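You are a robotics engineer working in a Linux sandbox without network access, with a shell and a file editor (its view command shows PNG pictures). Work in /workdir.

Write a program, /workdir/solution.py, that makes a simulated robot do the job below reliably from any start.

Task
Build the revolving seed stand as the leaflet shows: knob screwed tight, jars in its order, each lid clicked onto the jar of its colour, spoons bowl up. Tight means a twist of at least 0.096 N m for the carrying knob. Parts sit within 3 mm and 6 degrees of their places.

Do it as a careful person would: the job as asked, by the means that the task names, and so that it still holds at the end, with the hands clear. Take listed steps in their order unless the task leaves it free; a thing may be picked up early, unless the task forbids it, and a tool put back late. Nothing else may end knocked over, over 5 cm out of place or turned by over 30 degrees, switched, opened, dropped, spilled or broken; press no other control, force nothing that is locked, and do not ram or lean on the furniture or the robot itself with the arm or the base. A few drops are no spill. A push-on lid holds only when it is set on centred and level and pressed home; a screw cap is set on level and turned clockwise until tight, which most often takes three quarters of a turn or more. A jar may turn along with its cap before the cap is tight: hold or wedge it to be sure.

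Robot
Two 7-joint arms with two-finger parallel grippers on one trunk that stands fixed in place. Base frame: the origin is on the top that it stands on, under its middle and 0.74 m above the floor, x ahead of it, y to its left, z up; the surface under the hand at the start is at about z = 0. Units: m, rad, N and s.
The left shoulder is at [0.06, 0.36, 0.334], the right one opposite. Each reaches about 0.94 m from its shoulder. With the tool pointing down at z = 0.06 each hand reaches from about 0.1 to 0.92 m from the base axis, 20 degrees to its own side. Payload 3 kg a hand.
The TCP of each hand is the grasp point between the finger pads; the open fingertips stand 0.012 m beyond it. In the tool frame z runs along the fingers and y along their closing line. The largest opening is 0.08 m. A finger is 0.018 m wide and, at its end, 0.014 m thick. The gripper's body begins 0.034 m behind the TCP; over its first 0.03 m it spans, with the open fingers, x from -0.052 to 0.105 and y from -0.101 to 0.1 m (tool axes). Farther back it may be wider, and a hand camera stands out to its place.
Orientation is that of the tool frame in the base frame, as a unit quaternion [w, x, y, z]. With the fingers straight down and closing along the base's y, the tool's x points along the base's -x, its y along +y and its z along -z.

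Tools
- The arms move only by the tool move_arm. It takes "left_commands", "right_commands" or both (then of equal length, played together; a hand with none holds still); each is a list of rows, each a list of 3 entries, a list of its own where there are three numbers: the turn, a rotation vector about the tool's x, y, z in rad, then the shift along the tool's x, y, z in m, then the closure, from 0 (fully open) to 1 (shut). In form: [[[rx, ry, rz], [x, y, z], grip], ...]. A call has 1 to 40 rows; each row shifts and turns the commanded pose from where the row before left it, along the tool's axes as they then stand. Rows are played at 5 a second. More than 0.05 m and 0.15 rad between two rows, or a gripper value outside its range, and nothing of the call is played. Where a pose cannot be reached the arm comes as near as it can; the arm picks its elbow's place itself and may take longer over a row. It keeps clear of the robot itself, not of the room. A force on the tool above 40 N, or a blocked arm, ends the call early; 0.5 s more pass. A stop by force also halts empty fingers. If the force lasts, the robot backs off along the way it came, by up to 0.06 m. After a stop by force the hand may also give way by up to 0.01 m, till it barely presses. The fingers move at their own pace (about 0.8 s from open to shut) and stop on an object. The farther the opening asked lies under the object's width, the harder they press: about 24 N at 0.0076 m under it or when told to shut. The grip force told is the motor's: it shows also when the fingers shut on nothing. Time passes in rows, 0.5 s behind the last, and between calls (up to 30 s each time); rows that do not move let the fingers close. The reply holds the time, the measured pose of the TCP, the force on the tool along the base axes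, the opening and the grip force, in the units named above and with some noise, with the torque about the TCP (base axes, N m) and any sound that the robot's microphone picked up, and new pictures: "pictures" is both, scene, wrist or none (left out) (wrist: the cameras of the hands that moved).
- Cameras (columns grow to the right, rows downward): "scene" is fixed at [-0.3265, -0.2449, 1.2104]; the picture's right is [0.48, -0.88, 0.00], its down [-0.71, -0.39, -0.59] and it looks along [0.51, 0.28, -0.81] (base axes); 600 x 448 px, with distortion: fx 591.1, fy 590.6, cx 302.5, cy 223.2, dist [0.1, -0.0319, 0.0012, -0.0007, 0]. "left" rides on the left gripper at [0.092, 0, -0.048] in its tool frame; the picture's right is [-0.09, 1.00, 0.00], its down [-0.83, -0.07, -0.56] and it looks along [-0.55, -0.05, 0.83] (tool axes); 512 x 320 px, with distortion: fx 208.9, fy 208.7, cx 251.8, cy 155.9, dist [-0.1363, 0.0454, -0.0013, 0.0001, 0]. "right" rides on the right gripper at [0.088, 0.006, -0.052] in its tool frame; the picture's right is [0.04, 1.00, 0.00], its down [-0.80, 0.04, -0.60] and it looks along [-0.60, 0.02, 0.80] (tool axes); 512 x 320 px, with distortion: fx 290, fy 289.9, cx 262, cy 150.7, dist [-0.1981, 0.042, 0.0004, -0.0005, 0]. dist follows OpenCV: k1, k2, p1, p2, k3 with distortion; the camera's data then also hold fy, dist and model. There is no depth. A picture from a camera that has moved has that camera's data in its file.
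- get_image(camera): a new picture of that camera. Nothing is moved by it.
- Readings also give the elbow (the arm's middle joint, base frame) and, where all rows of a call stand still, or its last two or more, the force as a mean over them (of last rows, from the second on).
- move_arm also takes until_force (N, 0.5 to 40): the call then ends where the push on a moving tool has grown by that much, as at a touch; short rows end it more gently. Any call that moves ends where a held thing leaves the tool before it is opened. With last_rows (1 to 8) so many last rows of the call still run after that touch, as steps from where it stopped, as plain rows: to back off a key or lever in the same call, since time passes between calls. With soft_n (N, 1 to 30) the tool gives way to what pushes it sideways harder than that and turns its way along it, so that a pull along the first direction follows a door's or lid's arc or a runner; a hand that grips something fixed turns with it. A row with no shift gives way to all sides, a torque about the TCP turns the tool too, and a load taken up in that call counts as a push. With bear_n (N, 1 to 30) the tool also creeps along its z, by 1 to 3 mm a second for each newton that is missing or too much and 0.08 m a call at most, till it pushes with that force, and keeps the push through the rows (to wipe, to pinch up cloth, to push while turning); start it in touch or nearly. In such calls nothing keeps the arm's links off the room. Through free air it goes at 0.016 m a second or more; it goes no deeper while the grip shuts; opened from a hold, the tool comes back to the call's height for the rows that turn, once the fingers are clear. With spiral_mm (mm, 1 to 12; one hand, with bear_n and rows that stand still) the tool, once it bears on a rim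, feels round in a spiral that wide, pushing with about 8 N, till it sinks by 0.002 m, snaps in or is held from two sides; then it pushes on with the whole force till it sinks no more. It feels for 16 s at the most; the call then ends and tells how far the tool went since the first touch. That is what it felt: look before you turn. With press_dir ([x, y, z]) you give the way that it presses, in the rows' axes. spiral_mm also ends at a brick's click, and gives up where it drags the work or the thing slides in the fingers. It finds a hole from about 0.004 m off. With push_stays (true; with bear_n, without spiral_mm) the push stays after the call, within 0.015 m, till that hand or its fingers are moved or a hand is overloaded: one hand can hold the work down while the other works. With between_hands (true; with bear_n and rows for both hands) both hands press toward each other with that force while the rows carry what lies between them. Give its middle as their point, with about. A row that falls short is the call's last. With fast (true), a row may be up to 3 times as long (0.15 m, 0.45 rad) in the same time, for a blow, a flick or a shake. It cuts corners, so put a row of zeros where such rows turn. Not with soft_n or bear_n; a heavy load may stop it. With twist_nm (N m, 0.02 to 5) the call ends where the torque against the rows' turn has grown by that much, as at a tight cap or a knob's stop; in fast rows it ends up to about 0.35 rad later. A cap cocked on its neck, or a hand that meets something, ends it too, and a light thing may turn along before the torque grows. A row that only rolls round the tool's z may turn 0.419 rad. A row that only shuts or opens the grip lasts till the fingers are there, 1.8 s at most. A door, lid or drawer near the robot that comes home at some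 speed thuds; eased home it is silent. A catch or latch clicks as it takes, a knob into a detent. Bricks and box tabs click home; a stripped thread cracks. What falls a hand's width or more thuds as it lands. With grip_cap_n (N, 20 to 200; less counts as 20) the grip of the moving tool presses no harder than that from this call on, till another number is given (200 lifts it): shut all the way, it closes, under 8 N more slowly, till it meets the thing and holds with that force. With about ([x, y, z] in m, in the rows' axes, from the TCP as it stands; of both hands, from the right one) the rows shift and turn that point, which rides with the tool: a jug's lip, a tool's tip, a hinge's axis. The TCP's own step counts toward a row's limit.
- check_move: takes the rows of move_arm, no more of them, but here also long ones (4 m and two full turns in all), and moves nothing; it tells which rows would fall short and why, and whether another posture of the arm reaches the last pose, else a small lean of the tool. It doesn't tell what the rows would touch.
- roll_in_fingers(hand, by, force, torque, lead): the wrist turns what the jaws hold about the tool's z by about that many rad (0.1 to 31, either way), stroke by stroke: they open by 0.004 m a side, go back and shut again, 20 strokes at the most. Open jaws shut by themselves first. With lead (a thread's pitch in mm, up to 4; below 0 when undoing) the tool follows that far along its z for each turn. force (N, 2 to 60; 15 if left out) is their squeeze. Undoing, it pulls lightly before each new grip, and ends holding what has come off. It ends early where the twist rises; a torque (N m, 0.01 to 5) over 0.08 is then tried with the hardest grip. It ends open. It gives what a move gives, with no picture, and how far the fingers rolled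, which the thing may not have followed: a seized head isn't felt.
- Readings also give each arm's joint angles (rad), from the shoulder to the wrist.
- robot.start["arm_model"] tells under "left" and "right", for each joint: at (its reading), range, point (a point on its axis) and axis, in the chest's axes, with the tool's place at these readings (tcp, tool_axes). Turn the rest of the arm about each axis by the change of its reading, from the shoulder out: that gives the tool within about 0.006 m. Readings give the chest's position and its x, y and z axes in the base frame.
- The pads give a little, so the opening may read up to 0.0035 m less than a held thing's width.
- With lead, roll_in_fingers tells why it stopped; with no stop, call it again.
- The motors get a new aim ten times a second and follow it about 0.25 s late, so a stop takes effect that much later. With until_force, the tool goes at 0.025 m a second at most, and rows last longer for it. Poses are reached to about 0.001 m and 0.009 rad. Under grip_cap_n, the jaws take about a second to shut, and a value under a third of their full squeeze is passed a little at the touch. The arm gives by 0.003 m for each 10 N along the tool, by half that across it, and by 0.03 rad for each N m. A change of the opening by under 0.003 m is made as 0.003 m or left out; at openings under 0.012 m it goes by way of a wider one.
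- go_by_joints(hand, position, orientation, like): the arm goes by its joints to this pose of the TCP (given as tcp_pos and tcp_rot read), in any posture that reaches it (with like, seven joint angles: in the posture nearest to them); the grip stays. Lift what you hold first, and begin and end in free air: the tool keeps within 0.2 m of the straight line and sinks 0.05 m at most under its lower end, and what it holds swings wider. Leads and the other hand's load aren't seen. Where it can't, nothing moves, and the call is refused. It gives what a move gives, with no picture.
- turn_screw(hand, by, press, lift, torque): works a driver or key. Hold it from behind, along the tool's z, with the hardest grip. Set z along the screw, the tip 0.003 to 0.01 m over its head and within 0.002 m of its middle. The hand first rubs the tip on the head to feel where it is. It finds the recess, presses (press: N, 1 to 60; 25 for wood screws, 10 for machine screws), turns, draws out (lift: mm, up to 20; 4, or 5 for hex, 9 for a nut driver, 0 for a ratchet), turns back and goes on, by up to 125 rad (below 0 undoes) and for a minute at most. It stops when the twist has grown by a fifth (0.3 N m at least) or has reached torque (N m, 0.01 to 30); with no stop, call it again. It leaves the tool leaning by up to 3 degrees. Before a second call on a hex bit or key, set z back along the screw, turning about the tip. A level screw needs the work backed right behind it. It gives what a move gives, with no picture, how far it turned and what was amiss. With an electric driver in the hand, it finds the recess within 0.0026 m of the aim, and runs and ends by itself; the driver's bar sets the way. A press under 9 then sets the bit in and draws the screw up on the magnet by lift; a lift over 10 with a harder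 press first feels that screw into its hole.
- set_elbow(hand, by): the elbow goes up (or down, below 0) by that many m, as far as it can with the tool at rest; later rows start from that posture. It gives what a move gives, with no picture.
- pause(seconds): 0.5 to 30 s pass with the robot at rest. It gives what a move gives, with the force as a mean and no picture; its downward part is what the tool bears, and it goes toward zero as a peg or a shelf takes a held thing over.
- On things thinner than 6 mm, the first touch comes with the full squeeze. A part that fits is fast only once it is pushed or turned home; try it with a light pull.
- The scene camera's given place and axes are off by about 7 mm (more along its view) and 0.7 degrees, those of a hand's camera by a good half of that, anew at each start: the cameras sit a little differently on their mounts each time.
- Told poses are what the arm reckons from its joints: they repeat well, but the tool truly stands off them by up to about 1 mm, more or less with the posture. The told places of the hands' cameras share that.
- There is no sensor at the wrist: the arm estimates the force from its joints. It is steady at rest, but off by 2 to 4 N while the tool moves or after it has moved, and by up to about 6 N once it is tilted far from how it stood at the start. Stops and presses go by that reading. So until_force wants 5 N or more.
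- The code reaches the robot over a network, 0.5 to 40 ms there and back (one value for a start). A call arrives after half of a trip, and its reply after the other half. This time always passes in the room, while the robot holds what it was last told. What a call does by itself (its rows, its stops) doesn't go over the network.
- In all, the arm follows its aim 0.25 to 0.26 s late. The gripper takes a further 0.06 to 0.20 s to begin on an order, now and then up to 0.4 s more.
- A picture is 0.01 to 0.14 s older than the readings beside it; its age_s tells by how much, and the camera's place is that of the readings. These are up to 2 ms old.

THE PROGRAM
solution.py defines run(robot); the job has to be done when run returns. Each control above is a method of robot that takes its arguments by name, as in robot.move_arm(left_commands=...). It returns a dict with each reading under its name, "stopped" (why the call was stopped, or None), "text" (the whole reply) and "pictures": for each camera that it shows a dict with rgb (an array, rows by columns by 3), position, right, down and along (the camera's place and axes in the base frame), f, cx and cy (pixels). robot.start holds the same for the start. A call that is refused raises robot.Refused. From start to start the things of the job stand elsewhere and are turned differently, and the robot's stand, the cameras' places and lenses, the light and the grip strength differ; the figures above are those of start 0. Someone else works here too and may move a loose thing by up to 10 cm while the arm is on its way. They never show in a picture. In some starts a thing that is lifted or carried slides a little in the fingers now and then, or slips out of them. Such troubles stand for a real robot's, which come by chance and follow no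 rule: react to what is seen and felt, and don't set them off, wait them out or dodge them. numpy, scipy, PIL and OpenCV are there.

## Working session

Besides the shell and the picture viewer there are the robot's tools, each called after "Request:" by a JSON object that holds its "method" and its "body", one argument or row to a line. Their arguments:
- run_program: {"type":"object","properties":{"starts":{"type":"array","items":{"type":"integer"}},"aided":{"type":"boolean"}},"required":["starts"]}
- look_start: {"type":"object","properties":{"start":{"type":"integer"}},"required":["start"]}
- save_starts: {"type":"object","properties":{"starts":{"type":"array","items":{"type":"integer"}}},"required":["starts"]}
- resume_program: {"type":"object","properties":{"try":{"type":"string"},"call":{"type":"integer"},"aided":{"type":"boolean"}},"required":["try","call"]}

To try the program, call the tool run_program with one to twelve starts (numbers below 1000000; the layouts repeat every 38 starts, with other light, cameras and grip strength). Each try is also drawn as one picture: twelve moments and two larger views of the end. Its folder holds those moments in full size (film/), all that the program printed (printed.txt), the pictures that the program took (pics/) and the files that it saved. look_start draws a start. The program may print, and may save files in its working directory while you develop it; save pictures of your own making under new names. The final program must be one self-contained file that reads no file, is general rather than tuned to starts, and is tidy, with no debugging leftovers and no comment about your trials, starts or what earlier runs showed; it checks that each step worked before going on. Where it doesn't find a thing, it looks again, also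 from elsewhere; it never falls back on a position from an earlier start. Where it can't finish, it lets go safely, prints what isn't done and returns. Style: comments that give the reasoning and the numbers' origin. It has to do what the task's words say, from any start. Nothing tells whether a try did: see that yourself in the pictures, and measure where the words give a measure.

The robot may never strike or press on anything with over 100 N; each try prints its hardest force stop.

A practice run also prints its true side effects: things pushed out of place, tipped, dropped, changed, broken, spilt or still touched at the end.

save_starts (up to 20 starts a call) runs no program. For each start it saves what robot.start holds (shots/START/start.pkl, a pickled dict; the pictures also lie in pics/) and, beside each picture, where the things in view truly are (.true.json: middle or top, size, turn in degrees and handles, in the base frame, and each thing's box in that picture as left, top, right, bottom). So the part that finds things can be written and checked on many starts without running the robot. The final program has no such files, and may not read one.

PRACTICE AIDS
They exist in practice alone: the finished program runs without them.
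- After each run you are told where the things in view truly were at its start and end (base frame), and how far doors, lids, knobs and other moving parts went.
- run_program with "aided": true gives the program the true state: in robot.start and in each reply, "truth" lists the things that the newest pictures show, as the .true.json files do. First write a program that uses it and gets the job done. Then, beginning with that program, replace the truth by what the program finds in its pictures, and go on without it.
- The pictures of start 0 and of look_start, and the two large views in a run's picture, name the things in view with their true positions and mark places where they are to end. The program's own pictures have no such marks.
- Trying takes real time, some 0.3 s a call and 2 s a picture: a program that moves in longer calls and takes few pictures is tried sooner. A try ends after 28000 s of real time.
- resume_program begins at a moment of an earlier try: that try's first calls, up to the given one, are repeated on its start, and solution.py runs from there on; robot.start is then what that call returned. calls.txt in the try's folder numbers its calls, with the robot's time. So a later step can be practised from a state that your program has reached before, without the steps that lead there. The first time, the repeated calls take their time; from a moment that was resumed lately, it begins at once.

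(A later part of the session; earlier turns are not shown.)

```bash
cd /workdir && ls && wc -l dev/p*.py && cat dev/mk.sh
```

```text
dev
dev_ctx4
dev_ctx5
dev_ctx6
final.py
pics
runs
shots
solution.py
start0
v
    67 dev/p1_base.py
   260 dev/p2_room.py
   212 dev/p2_things.py
   306 dev/p2_vision.py
   346 dev/p3_arm.py
   315 dev/p4_plan.py
   438 dev/p5_job.py
  1944 total
cd /workdir; cat dev/p1_base.py dev/p2_things.py dev/p2_vision.py dev/p2_room.py dev/p3_arm.py dev/p4_plan.py dev/p5_job.py > final.py
if [ "$1" = final ]; then cp final.py solution.py; else cat final.py dev/hooks.py > solution.py; echo "$1" >> solution.py; fi
python3 -c "import solution"; wc -l final.py
```

```bash
cd /workdir && cat dev/p1_base.py dev/p2_things.py
```

```text
"""Build the revolving seed stand with two arms and their hand cameras.

Lengths are in mm and angles in rad; they are converted to metres only where the robot is
called. A hand pose is (x, y, z, yaw, lean): with yaw and lean 0 the fingers point down and the
camera is on the robot's side, and a positive lean swings the camera up, about the closing line.
"""
import itertools
import re
from contextlib import contextmanager, suppress
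from copy import copy
from dataclasses import dataclass, field, replace
from functools import cached_property

import cv2
import numpy as np
from scipy.ndimage import gaussian_filter1d
from scipy.spatial.transform import Rotation

UP = np.array([0.0, 0.0, 1.0])


class Setback(Exception):
    """A step did not work out; the caller looks again and retries."""


class NoWay(Setback):
    """A pose can't be reached; nothing has moved."""


def heading(angle):
    """Level unit vector(s) at these angles from the base's x."""
    return np.stack([np.cos(angle), np.sin(angle), np.zeros_like(angle, float)], -1)


def wrap(angle, period=2 * np.pi):
    return (angle + period / 2) % period - period / 2


def unit(vectors):
    return vectors / (np.linalg.norm(vectors, axis=-1, keepdims=True) + 1e-12)


def apart(a, b):
    """Distance between two places, seen from above."""
    return float(np.hypot(a[0] - b[0], a[1] - b[1]))


def turn(rotation_vector):
    return Rotation.from_rotvec(rotation_vector).as_matrix()


def turn_between(axes_from, axes_to):
    """Rotation vector, in the first axes, that leads to the second."""
    return Rotation.from_matrix(axes_from.T @ axes_to).as_rotvec()


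def tool_axes(poses):
    return Rotation.from_euler("ZY", np.asarray(poses)[..., 3:] + [0, np.pi]).as_matrix()


def at_height(pose, z):
    return np.r_[pose[:2], z, pose[3:]]


def raised(pose, by):
    return at_height(pose, pose[2] + by)



# ---------------------------------------------------------------------------------------------
# The things
# ---------------------------------------------------------------------------------------------

AROUND = heading(np.arange(48) * np.pi / 24)
THIRDS = np.arange(3) * 2 * np.pi / 3
COLOURS = ("green", "pink", "yellow")


def circle(z, radius, offset=0.0, angle=0.0):
    """An edge as rows of (point, tangent)."""
    around = heading(np.linspace(0, 2 * np.pi, int(np.clip(6 * radius, 24, 144)), endpoint=False))
    return np.stack([radius * around + offset * heading(angle) + z * UP, np.cross(UP, around)], 1)


def straight(a, b):
    points = np.linspace(a, b, 30)
    return np.stack([points, unit(np.gradient(points, axis=0))], 1)


class Shape:
    """A kind of part, with its z along its axis and its origin in the middle of its underside.

    profile: (z, radius[, radius along y]) from the bottom up, the solid whose outline is sought.
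    marks: other edges that show. colour: log ratios red/green, green/blue and log brightness, each
    less the table's, so that light and colour cast drop out. patch: (z, radius) of the disc that
    shows this colour. leeway: how far the brightness may stray. period: the turn after which it
    looks the same, if it isn't round. bulk: the rings (inner radius, outer radius, top) that the hand keeps off.
    tray: the radius of a thin floor that hides what is under it.
    """

    def __init__(self, profile=(), marks=(), colour=None, patch=None, leeway=0.35, period=0, bulk=(), tray=0):
        self.colour, self.patch, self.leeway, self.period, self.tray = colour, patch, leeway, period, tray
        self.marks = np.concatenate([np.zeros((0, 2, 3)), *marks])
        self.profile = np.array([(row[0], row[1], row[-1]) for row in profile], float)
        if not profile:
            return
        self.bulk = bulk or [(0, self.profile[:, 1:].max(), self.profile[-1, 0])]
        _, self.radius, self.height = np.max(self.bulk, axis=0)
        levels = [self.profile[0] * [1, 0, 0], self.profile[0]]
        for a, b in zip(self.profile, self.profile[1:]):
            levels += list(np.linspace(a, b, int((b[0] - a[0]) / 2.5) + 2)[1:])
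        z, wide, deep = np.array(levels + [self.profile[-1] * [1, 0, 0]]).T
        self.mesh = mesh = np.c_[wide, deep, z][:, None] * (AROUND + UP)
        onward = np.roll(mesh, -1, 1)
        self.face_centres = (mesh[1:] + mesh[:-1] + onward[1:] + onward[:-1]) / 4
        self.face_normals = np.cross(onward[1:] - mesh[:-1], mesh[1:] - onward[:-1])
        rims = [radius * AROUND + z * UP for _, radius, top in bulk for z in (0, top)]
        self.surface = np.array([*mesh, *rims])[:, ::4].reshape(-1, 3)

    def edges(self, eye):
        """The marks, and the outline: where faces toward the eye meet faces turned from it."""
        if not len(self.profile):
            return self.marks
        mesh, shown = self.mesh, ((eye - self.face_centres) * self.face_normals).sum(-1) > 0
        level = np.stack([mesh, unit(np.roll(mesh, -1, 1) - np.roll(mesh, 1, 1))], 2)[1:-1]
        rising = np.stack([(mesh[1:] + mesh[:-1]) / 2, unit(mesh[1:] - mesh[:-1])], 2)
        return np.concatenate([self.marks, level[shown[1:] != shown[:-1]],
                               rising[shown != np.roll(shown, 1, 1)]])

    def holds(self, points):
        """Which points lie over 0.4 mm deep in the solid; less would let an outline hide itself."""
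        (x, y, z), (levels, wide, deep) = np.moveaxis(points, -1, 0), self.profile.T
        within = np.hypot(x / np.interp(z, levels, wide - 0.4), y / np.interp(z, levels, deep - 0.4)) < 1
        in_tray = (np.hypot(x, y) < self.tray) & (z > 0) & (z < 2.6)
        return in_tray | within & (z > levels[0] + 0.4) & (z < levels[-1] - 0.4)


# The sizes of the parts, measured in close pictures.
HOLE_RING, SOCKET_RING = 43.0, 54.0  # the plate's jar holes, and the spoon sockets opposite them
STEEL = (-0.04, -0.12, 0.15)
FOOT = Shape([(3.2, 61.7), (10.5, 61.9), (14, 45), (16, 4), (90, 4), (91, 3.2)],
             colour=(-0.21, 0, -0.65), patch=(12, 62), bulk=[(0, 62, 15), (0, 5, 91)])
BEARING = Shape([(0.3, 18.3), (10, 18.8)], [circle(10, 18.8), circle(9.5, 4.4)],
                STEEL, (8, 19), leeway=0.7)
DISH = Shape([(3, 11.8), (17.8, 11.8)], [circle(17.8, 11.8), circle(17.8, 4.2), circle(9.7, 72.8)],
             STEEL, (6, 73), leeway=0.7, bulk=[(0, 73, 3), (70, 73, 10), (0, 12, 18)], tray=72)
SLEEVE = Shape([(0.9, 9.9), (15, 9.9)], colour=(-0.03, -0.09, -1.0), patch=(8, 11))
PLATE = Shape([(0.3, 72), (3.4, 72), (3.5, 11.7), (19.6, 11.7)],
              [circle(19.6, 11.7), circle(19.6, 4.2)]
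              + [circle(3.5, 21.9, HOLE_RING, angle) for angle in THIRDS]
              + [circle(16.5, 6, -SOCKET_RING, angle) for angle in THIRDS],
              STEEL, (4, 72), leeway=0.7, period=THIRDS[1], bulk=[(0, 72, 4), (47, 61, 17), (0, 12, 20)])
KNOB = Shape([(0, 11.9), (4, 11.9), (8.5, 8), (30, 7), (36, 8.8), (40, 14), (45, 15.1), (52.5, 15.1),
              (57.7, 11.7)], colour=(0.28, 0.18, -0.54), patch=(15, 22))
SPOON = Shape([(0, 3), (76, 3), (80, 2.6, 6.3), (84, 3.2, 8.3), (88.5, 3.4, 9), (93, 3.2, 8.4),
               (97, 2.6, 6.9), (100, 1.8, 4.6), (102, 0.6, 1)],
              colour=(0.22, 0.7, -0.3), patch=(88, 9), period=np.pi)
# Clear glass hardly shows, so a jar is told by its seeds and its coloured band.
JARS = {name: Shape([(2.5, 19), (44, 19), (44.1, 20.9), (51.6, 21.1)], [circle(51.6, 21.1)],
                    colour, (40, 21), bulk=[(0, 21, 62)])
        for name, colour in zip(COLOURS, [(-0.18, 0.34, -0.3), (0.23, -0.21, 0), (0.14, 0.51, 0)])}
LIDS = {name: Shape([(0.6, 23.1), (11.4, 23.3), (12, 22)], colour=colour, patch=(9, 24))
        for name, colour in zip(COLOURS, [(-0.5, 0.33, -0.36), (0.63, -0.47, 0), (0.16, 0.8, 0.26)])}
BANDS = {JARS[name]: LIDS[name].colour for name in COLOURS}
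BLOCK = Shape([(0, 80, 14), (32, 80, 14)])  # as far as it hides the spoons
FINISHED = Shape([(0, 76), (140, 76)], bulk=[(0, 76, 97), (0, 16, 140)])  # the room that the stand will take

# How a loose part can rest: (tilt of its axis, height of its origin, where along it the colour shows).
# The knob lies on the rims of its base and head. A spoon stands in its block, or lies.
RESTS = {shape: [(0, 0, shape.patch[0]), (np.pi / 2, shape.radius, shape.height / 2), (np.pi, shape.height, 3)][:count]
         for count, shapes in ((1, (FOOT, DISH, PLATE)), (2, (BEARING, SLEEVE, *JARS.values())), (3, LIDS.values()))
         for shape in shapes}
RESTS[KNOB] = [(np.radians(86), 11.9, 32), (0, 0, 48)]
RESTS[SPOON] = [(0, 8, 88), (np.pi / 2, 3.2, 88)]
SLANT = 0.15  # up to this tilt a part counts as standing; the pads square it as they shut

# The leaflet is an A3 sheet that leans back by 30 degrees. Its origin is on the table, under the
# middle of its view "from above"; x points away from the reader and y to the reader's left.
SHEET = np.array([[0, -1, 0], [0.5, 0, 0.866]])
SHEET_CORNERS = np.array([(-335, 253), (-335, -44), (85, -44), (85, 253)]) @ SHEET + 44 * UP
LEAFLET = Shape(marks=[straight(a, b) for a, b in zip(SHEET_CORNERS, SHEET_CORNERS[1:])]
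                + [circle(0, 36)[::3, :, :2] @ SHEET + [44 * UP, 0 * UP]])
PRINTED = [(-0.45, 0.2, -0.55), (0.5, -0.4, -0.2), (0.16, 0.7, 0.05)]  # the three lids in that view
# The wall rises behind the table's far edge, which shows on both sides of the leaflet.
WALL = Shape(marks=[straight((0, side * 260, 0), (0, side * 580, 0)) for side in (-1, 1)])


@dataclass
class Handling:
    width: float  # between the pads
    grip: float  # the TCP's height over the part's origin
    entry: float = 0  # the origin's height over the table as it meets its seat's mouth
    home: float = 0  # and when it is all the way on
    pinch: float = 0  # where along it the pads take it from the side, if they can
    floor: float = 0  # the part's own face under the fingertips
    leans: tuple = (0, 0.36, 0.72, -0.45)


SPINDLE_TOP = 91.0
# The palm is 34 mm behind the TCP, so the two lowest parts go down the spindle only in a leaning hand.
HANDLING = {
    FOOT: Handling(8, 66),
    BEARING: Handling(36.5, 13.5, SPINDLE_TOP, 16.3, pinch=5, leans=(0.72,)),
    DISH: Handling(23.7, 17, SPINDLE_TOP, 26.4, floor=3.5, leans=(0.72,)),
    SLEEVE: Handling(18.5, 15, SPINDLE_TOP, 44.5, pinch=9),
    PLATE: Handling(23.7, 17, SPINDLE_TOP, 59.6, floor=3.5),
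    KNOB: Handling(29, 48, SPINDLE_TOP, 79.8, pinch=47, leans=(0,)),
    SPOON: Handling(6, 71.5, 76.2, 29.3, pinch=65),
    **{shape: Handling(41, 57, 63.2, 29.3, pinch=50) for shape in JARS.values()},
    **{shape: Handling(46.2, 13.5, 91.3, 83, pinch=6) for shape in LIDS.values()},
}


@dataclass(eq=False)
class Thing:
    name: str
    shape: Shape
    place: np.ndarray = None  # None while it isn't known
    axes: np.ndarray = field(default_factory=lambda: np.eye(3))
    tumbled: bool = False  # it may have ended on any face, and hasn't been seen from close by since
    held_at: np.ndarray = None  # where a hand last had it

    @property
    def yaw(self):
        """Where its x points, or its axis if it lies."""
        return np.arctan2(*self.axes[1::-1, 2 if self.lying else 0])

    @property
    def tilt(self):
        return np.arccos(np.clip(self.axes[2, 2], -1, 1))

    @property
    def upright(self):
        return self.tilt < SLANT

    @property
    def lying(self):
        return SLANT <= self.tilt < np.pi - SLANT

    @property
    def propped(self):
        """Whether it has fallen onto something else."""
        tilt, lift, _ = self.rests[0]
        return abs(self.tilt - tilt) > SLANT or abs(self.place[2] - lift) > 2.5

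    @property
    def handling(self):
        return HANDLING[self.shape]

    @property
    def rests(self):
        return sorted(RESTS[self.shape], key=lambda rest: abs(rest[0] - self.tilt))

    @property
    def middle(self):
        return self.along(self.shape.height / 2)

    @property
    def surface(self):
        return self.shape.surface @ self.axes.T + self.place

    def along(self, z):
        return self.place + z * self.axes[:, 2]

    def local(self, points):
        return (points - self.place) @ self.axes

    def come_to_rest(self):
        """Let go on the table, it drops into the nearest of its resting poses."""
        tilt, lift, _ = self.rests[0]
        self.place, self.axes = at_height(self.place, lift), turn(self.yaw * UP) @ turn([0, tilt, 0])
        return self

    def become(self, other):
        self.place, self.axes = other.place, other.axes

    def move(self, shift, rotation, pivot):
        self.place, self.axes = pivot + shift + rotation @ (self.place - pivot), rotation @ self.axes
        return self
```

```bash
cd /workdir && cat dev/p3_arm.py
```

```text
# ---------------------------------------------------------------------------------------------
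# The arms
# ---------------------------------------------------------------------------------------------

STEEP = 0.8  # a hand that leans more than this can reach in under and between the robot's own parts


def hover(pose):
    """Where the fingertips wait over a grip, clear of the part."""
    return raised(pose, 35 if pose[4] > STEEP else 60)


def backed_off(pose):
    """A steeply leaning hand drawn back, along its fingers, out of such a nook."""
    return pose - np.r_[90 * tool_axes(pose)[:, 2], 0, 0] * (pose[4] > STEEP)


def hand_balls(opening):
    """The hand as balls (x, y, z, radius) in the tool frame, from the gripper's data sheet."""
    half = opening / 2
    # Fingers: 18 wide, 14 thick at the pads and flaring out to 27 above them.
    balls = [(x, side * (half + y), z, 0) for side in (-1, 1) for x in (-9, 0, 9)
             for y, z in ((0, 12), (14, 12), (14, -4), (21, -13), (27, -22))]
    # Palm, from 34 behind the TCP; the box on its -x side; the camera on its +x side.
    balls += [(x, y, -42, 8) for x in (-13, 0, 13) for y in np.linspace(-96, 96, 15)]
    balls += [(0, y, -68, 26) for y in np.linspace(-80, 80, 7)]
    balls += [(x, y, -50, 5) for x in (-35, -49) for y in (-13, 0, 13)]
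    balls += [(x, y, z, 14) for x, z in ((84, -64), (102, -58)) for y in (-14, 14)]
    # The column up to the wrist.
    balls += [(0, 0, z, 52) for z in (-105, -150, -200, -240)] + [(70, 0, -95, 25)]
    return np.array(balls, float)


def lowest_tcp(lean):
    """How low the TCP may come over the table: the fingertips 1.5 mm clear of it, the rest 3 mm."""
    balls = hand_balls(0)
    margins = np.where(balls[:, 3] > 0, balls[:, 3] + 3, 1.5)
    return (margins - balls[:, :3] @ tool_axes([0, 0, 0, 0, lean])[2]).max()


class Kinematics:
    """The arm's joints from robot.start["arm_model"], to rank poses before check_move is asked."""

    FREE = [0, 1, 3, 4, 5, 6]  # joint 3 stays at 0, the elbow-up posture that the arm prefers

    def __init__(self, model, chest):
        self.rest = np.array(model["at"])
        self.low, self.high = np.array(model["range"]).T
        self.points = (np.array(model["point"]) + chest) * 1000
        self.axes = unit(np.array(model["axis"]))
        self.tcp = (np.array(model["tcp"]) + chest) * 1000
        self.tool = np.array(model["tool_axes"]).T
        self.shoulder = self.points[0]

    def bearing(self, places):
        reach = np.asarray(places)[..., :2] - self.shoulder[:2]
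        return np.arctan2(reach[..., 1], reach[..., 0])

    def forward(self, joints):
        rotation, shift, points, axes = np.eye(3)[None], np.zeros((len(joints), 3)), [], []
        for point, axis, change in zip(self.points, self.axes, (joints - self.rest).T):
            points.append(rotation @ point + shift)
            rotation = rotation @ turn(np.outer(change, axis))
            axes.append(rotation @ axis)
            shift = points[-1] - rotation @ point
        return (rotation @ self.tcp + shift, rotation @ self.tool,
                np.stack(points, 1), np.stack(axes, 1))

    def solve(self, poses):
        """Joint angles, their least distance to a limit (-1: out of reach) and the joints' places."""
        poses = np.atleast_2d(poses)
        goal, bearing = tool_axes(poses), self.bearing(poses)
        # Newton steps from a half-bent arm that already faces the goal and has its wrist rolled.
        joints = np.tile([0.0, 0.1, 0.0, 2.2, 0.0, 0.9, 0.0], (len(poses), 1))
        joints[:, 0] = bearing * self.axes[0, 2]
        joints[:, 6] = (bearing - poses[:, 3]) * self.axes[0, 2]
        for _ in range(12):
            tcp, tool, points, axes = self.forward(joints)
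            twist = Rotation.from_matrix(goal @ tool.transpose(0, 2, 1)).as_rotvec()
            error = np.c_[(poses[:, :3] - tcp) / 300, twist]
            rows = np.dstack([np.cross(axes, tcp[:, None] - points) / 300, axes])[:, self.FREE]
            step = np.linalg.solve(rows @ rows.transpose(0, 2, 1) + 0.002 * np.eye(6),
                                   rows @ error[..., None])[..., 0]
            joints[:, self.FREE] += step / np.maximum(1, 2 * abs(step).max(1, keepdims=True))
        slack = np.minimum(joints - self.low, self.high - joints).min(1)
        return joints, np.where(np.linalg.norm(error, axis=1) < 0.003, slack, -1), points


class Arm:
    """One arm. It keeps the commanded pose, since the rows of move_arm are steps from that."""

    def __init__(self, robot, side, room):
        self.robot, self.side, self.room = robot, side, room
        self.kin = Kinematics(robot.start["arm_model"][side], robot.start["chest position"])
        room.shoulders.append(self.kin.shoulder)
        self.outward = np.sign(self.kin.shoulder[1])
        self.mount = np.zeros(6)  # correction of the camera's told place and axes
        self.table = -5.0  # the table's height as this arm reckons it, until it is felt
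        self.calibrated = False
        self.heard = ""
        self.load = self.in_hand = None  # the Thing in the fingers, and its pose in the tool frame
        self.load_width = 0
        self.read(robot.start)
        self.aim, self.aim_axes, self.opening = self.tcp, self.axes, self.width

    def read(self, reply):
        self.text = reply["text"]
        self.heard += " ".join(line for line in self.text.splitlines() if "heard" in line)
        self.tcp = np.array(reply[self.side + "_tcp_pos"]) * 1000 - self.table * UP
        self.axes = Rotation.from_quat(np.roll(reply[self.side + "_tcp_rot"], -1)).as_matrix()
        self.joints = np.array(reply[self.side + "_joint angles"])
        self.width = reply[self.side + "_gripper_width"] * 1000
        self.push = reply[self.side + "_contact_force"][2]
        self.twist = reply[self.side + "_ft_torque"][2]
        if self.load is not None:
            self.load.become(replace(self.in_hand).move(self.tcp, self.axes, 0))
            self.load.held_at = self.tcp

    def hold(self, thing):
        self.load, self.in_hand = thing, replace(thing).move(-self.tcp, self.axes.T, self.tcp)
        self.load_width = self.width

    def view(self):
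        return View(self, self.robot.get_image(camera=self.side)["pictures"][self.side])

    def trust_reading(self, share):
        """Draw the reckoned command toward the reading."""
        self.aim = self.aim + share * (self.tcp - self.aim)
        self.aim_axes = self.aim_axes @ turn(share * turn_between(self.aim_axes, self.axes))

    @property
    def pose(self):
        """The commanded pose; its yaw is unwound by the wrist's roll, which spans over a half turn."""
        rough = self.kin.bearing(self.aim) - self.joints[6] * self.kin.axes[0, 2]
        closing, along = self.aim_axes[:, 1], self.aim_axes[:, 2]
        yaw = rough + wrap(np.arctan2(-closing[0], closing[1]) - rough)
        return np.r_[self.aim, yaw, np.arctan2(-along @ heading(yaw), -along[2])]

    @property
    def downward(self):
        return (-UP @ self.aim_axes).tolist()

    def polar(self, pose):
        """(radius, bearing, z, yaw against the bearing, lean) about the shoulder."""
        bearing = self.kin.bearing(pose)
        return np.array([apart(pose, self.kin.shoulder), bearing, pose[2], pose[3] - bearing, pose[4]])

    def from_polar(self, radius, bearing, z, yaw, lean):
        return np.r_[(self.kin.shoulder + radius * heading(bearing))[:2], z, yaw + bearing, lean]

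    def poses(self, place, yaws, lean):
        """Poses at one place, their yaws unwound toward the middle of the wrist's roll."""
        middle = self.kin.bearing(place) - (self.kin.low[6] + self.kin.high[6]) / 2 * self.kin.axes[0, 2]
        return np.array([np.r_[place, middle + wrap(yaw - middle), lean] for yaw in yaws])

    # -- moves --------------------------------------------------------------------------------

    def steps(self, poses):
        """The turn and shift from each pose to the next, in the tool's axes."""
        place, axes = self.aim, self.aim_axes
        for pose, next_axes in zip(poses, tool_axes(poses)):
            yield turn_between(axes, next_axes), (pose[:3] - place) @ axes
            place, axes = pose[:3], next_axes

    def rows(self, steps):
        closure = float(np.clip(1 - self.opening / 80, 0, 1))
        return {self.side + "_commands": [[rotation.tolist(), (shift / 1000).tolist(), closure]
                                          for rotation, shift in steps]}

    def send(self, rows, pushing=False, **options):
        """One call of move_arm. True if a touch or twist that was asked for ended it."""
        reply = self.robot.move_arm(**rows, **options)
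        self.read(reply)
        why = reply["stopped"] or ("out of reach" if "out of reach" in self.text else "")
        if "row's line" in why or "bear_n" in options:
            self.aim = at_height(self.aim, self.tcp[2])
        if "row's line" not in why:
            # Each stop puts the reckoning off by a millimetre or so; free moves make up for that.
            self.trust_reading(1 if why or "spiral_mm" in options else 0 if pushing else 0.3)
        if self.load is not None and self.width < self.load_width - 3.5:
            lost, self.load = self.load, None
            lost.place, lost.tumbled = None, True
            raise Setback(f"the {lost.name} slipped out of the fingers")
        # A spiral always tells why it ended; even a slow touch can jolt the reading past the force limit.
        expected = ("asked" in why or "spiral_mm" in options
                    or "its limit" in why and (pushing or "until_force" in options))
        if why and not expected:
            raise Setback(f"the {self.side} arm {why.split(';')[0]}")
        return bool(why)

    def play(self, poses, **options):
        """Move through poses, one a row."""
        for part in np.array_split(np.array(poses), -(-len(poses) // 40)):
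            rows = self.rows(self.steps(part))
            self.aim, self.aim_axes = part[-1, :3], tool_axes(part[-1])
            if self.send(rows, **options):
                return True
        return False

    def line(self, goal, step=15.0, **options):
        """Straight move, at most `step` mm and 0.14 rad a row (a row may turn 0.15)."""
        start = self.pose
        count = max(np.linalg.norm(goal[:3] - start[:3]) / step, np.hypot(*(goal - start)[3:]) / 0.13)
        return self.play(np.linspace(start, goal, int(count) + 2)[1:], **options)

    def rest(self, count=1, **options):
        return self.send(self.rows([(0 * UP, 0 * UP)] * count), pushing=True, **options)

    def grip(self, opening, **options):
        self.opening = opening
        self.rest(**options)

    def settle(self, target, point=0 * UP):
        """Bring a point of the tool frame right to a target. The joints stick, so that the tool
        stops up to 1.5 mm off its aim; the aim is moved on by most of what is missing."""
        for _ in range(4):
            miss = target - self.tcp - self.axes @ point
            if np.linalg.norm(miss * [1, 1, 0.5]) < 0.6:
                break
            self.line(self.pose + np.r_[0.7 * miss, 0, 0], 5)

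    def sink(self, by, force, step=5.0):
        """Straight down; True if a touch ended it."""
        return self.line(raised(self.pose, -by), step, until_force=force)

    # -- planning -----------------------------------------------------------------------------

    def sweep(self, corners, step):
        """Poses along corners given in polar form: arcs about the shoulder keep the elbow's bend."""
        poses = []
        for a, b in zip(corners, corners[1:]):
            radius, bearing, z, yaw, lean = b - a
            length = np.linalg.norm([radius, bearing * max(a[0], b[0]), z * (2 if z < 0 else 1)])
            count = max(length, np.hypot(yaw + bearing, lean) * max(step / 0.13, 110)) / step
            poses += [self.from_polar(*p) for p in np.linspace(a, b, int(np.ceil(count)) + 1)[1:]]
        return np.array(poses or [self.from_polar(*corners[-1])])

    def clearance(self, poses, opening, skip=(), load=()):
        """For each pose: the slack of the joints, and the gap from hand, wrist and load to the room."""
        poses = np.atleast_2d(poses)
        _, slack, joints = self.kin.solve(poses)
        hand = hand_balls(opening)
        centres = [poses[:, None, :3] + hand[:, :3] @ tool_axes(poses).transpose(0, 2, 1)]
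        # The wrist and the lower forearm, about 130 mm thick with their housings.
        centres += [(joints[:, 4] + share * (joints[:, 3] - joints[:, 4]))[:, None]
                    for share in (0, 0.2, 0.4)]
        centres += [poses[:, None, :3] + np.reshape(load, (-1, 3))]
        radii = np.r_[hand[:, 3], [70] * 3, np.zeros(len(load))]
        centres = np.concatenate(centres, 1)
        over_table = np.where(radii > 0, centres[..., 2], np.inf)  # only the fingers come close to it
        gap = self.room.gap(centres, skip, allowance=0.4 * radii)
        return slack, (np.minimum(gap, over_table) - radii).min(1)

    def rate(self, poses, opening, skip=(), swing=(0,)):
        """What it costs to come down to each pose and swing there; infinite where that can't be done."""
        checked = [poses + [0, 0, 0, yaw, 0] for yaw in swing] + [[backed_off(hover(pose)) for pose in poses]]
        slack, gap = np.reshape(self.clearance(np.concatenate(checked), opening, skip), (2, len(checked), -1)).min(1)
        stretch = (np.linalg.norm(poses[:, :2] - self.kin.shoulder[:2], axis=1) - 450) / 250
        cost = 0.15 / slack.clip(0.01) + 12 / gap.clip(1, 30) + stretch ** 2 + 0.1 * abs(poses[:, 3] - self.pose[3])
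        return np.where((slack > 0.04) & (gap > 2.5), cost, np.inf)

    def load_points(self):
        """The underside of what is carried, from the TCP, as a disc that covers any turn of it."""
        if self.load is None:
            return ()
        reach = self.load.surface - self.tcp
        radius = np.linalg.norm(reach[:, :2], axis=1).max()
        depth = max(-reach[:, 2].min(), np.linalg.norm(self.in_hand.place))
        return np.concatenate([share * radius * AROUND[::2] - depth * UP for share in (0.3, 0.65, 1)])

    def kept_low(self, start, a, b, end):
        """A straight crossing that rises only where it has to: a load that slips then has less far to fall."""
        corners, path = [start], np.linspace(a, b, 40)
        for z in np.arange(start[2], a[2] - 20, 45):
            low = [at_height(corner, z) for corner in path]
            slack, gap = self.clearance([self.from_polar(*corner) for corner in low], 0, [self.load], self.load_points())
            count = np.cumprod((slack > 0.03) & (gap > 14)).sum() - 3
            if count > 0:
                corners, path = corners + [low[0], low[count]], path[count:]
        return [*corners, path[0], b, end]

    def clear_routes(self, first, last):
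        """Corners of the ways that rise, cross over clear of the room and come down; the lowest first."""
        start, end = self.polar(first), self.polar(last)
        skip, load, lowest = [self.load], self.load_points(), max(start[2], end[2])
        for z in [lowest] + [z for z in (110, 140, 175, 215, 260, 320, 380) if z > lowest + 10]:
            a, b = at_height(start, z), at_height(end, z)
            ends = self.clearance([self.from_polar(*a), self.from_polar(*b)], self.opening, skip, load)
            # Straight on; or with all turning done in the roomy middle of the arm's reach, to which the hand
            # may have to go on an arc inside the mast, or before it rises all the way.
            middle = np.r_[450, np.clip((a[1] + b[1]) / 2, -0.7, 0.7), z]
            via = [np.r_[middle, a[3], a[4] / 2], np.r_[middle, b[3], b[4] / 2]]
            arc_a, arc_b = (np.r_[pose[0], middle[1], pose[2:]] for pose in (a, b))
            low_a, low_b = (at_height(pose, np.clip(175, pose[2], z)) for pose in (start, end))
            for corners in ([a, b], [a, *via, b], [a, arc_a, *via, arc_b, b], [low_a, *via, low_b]):
                slack, gap = self.clearance(self.sweep(corners, 15), self.opening, skip, load)
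                if slack.min() >= 0 and gap.min() >= np.clip(ends[1].min() - 2, 2, 15):
                    if self.load is not None and len(corners) == 2:
                        yield self.kept_low(start, a, b, end)
                    yield [start, *corners, end]

    def route(self, goal, then=()):
        """The lowest clear way to a pose that the robot's own check allows, with the poses `then`; or None."""
        here, ends = self.pose, [(self.pose, goal)]
        if max(here[4], goal[4]) > STEEP:
            ends.append((backed_off(here), backed_off(goal)))
        for first, last in ends:
            for crossing in itertools.islice(self.clear_routes(first, last), 4):
                corners = [self.polar(here), *crossing, self.polar(goal)]
                poses = self.sweep(corners, 45)
                poses = poses[::-(len(poses) // 32 + 1)][::-1]
                verdict = self.robot.check_move(**self.rows(self.steps([*poses, *then])))["text"]
                short = re.search(r"fall short: row (\d+)", verdict)
                if not short:
                    return corners
                if then and ("no clear posture" in verdict or int(short[1]) > len(poses)):
                    return None
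        return None

    def reaches(self, pose, margin=0):
        """Whether the robot's own check lets the hand come down to a pose, and to those a margin beside it."""
        beside = [pose + np.r_[margin * way, 0, 0] for way in heading(THIRDS)]
        return self.route(hover(pose), [*map(hover, beside), *beside, pose]) is not None

    def travel(self, goal):
        corners = self.route(goal)
        if corners is None:
            raise NoWay(f"the {self.side} arm finds no clear way")
        self.play(self.sweep(corners, 45 if self.load is None else 30))

    def park(self):
        """High and swung out to its own side, where it leaves the table to the other arm."""
        goal = self.from_polar(280, 0.8 * self.outward, 380, 0, 0)
        if np.linalg.norm(goal[:3] - self.aim) > 5:
            with suppress(NoWay):
                self.travel(goal)
        # If the arm has wound itself into an odd posture, it goes back to the usual one by its joints.
        usual = self.kin.solve(goal)[0][0]
        if abs(self.joints - usual).max() > 0.8 or apart(goal, self.aim) > 20:
            with suppress(Setback):
                self.line(at_height(self.pose, max(self.aim[2], 200)))
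            quaternion = np.roll(Rotation.from_matrix(tool_axes(goal)).as_quat(), 1)
            self.read(self.robot.go_by_joints(hand=self.side, position=((goal[:3] + self.table * UP) / 1000).tolist(),
                                              orientation=quaternion.tolist(), like=usual.tolist()))
            self.trust_reading(1)
```

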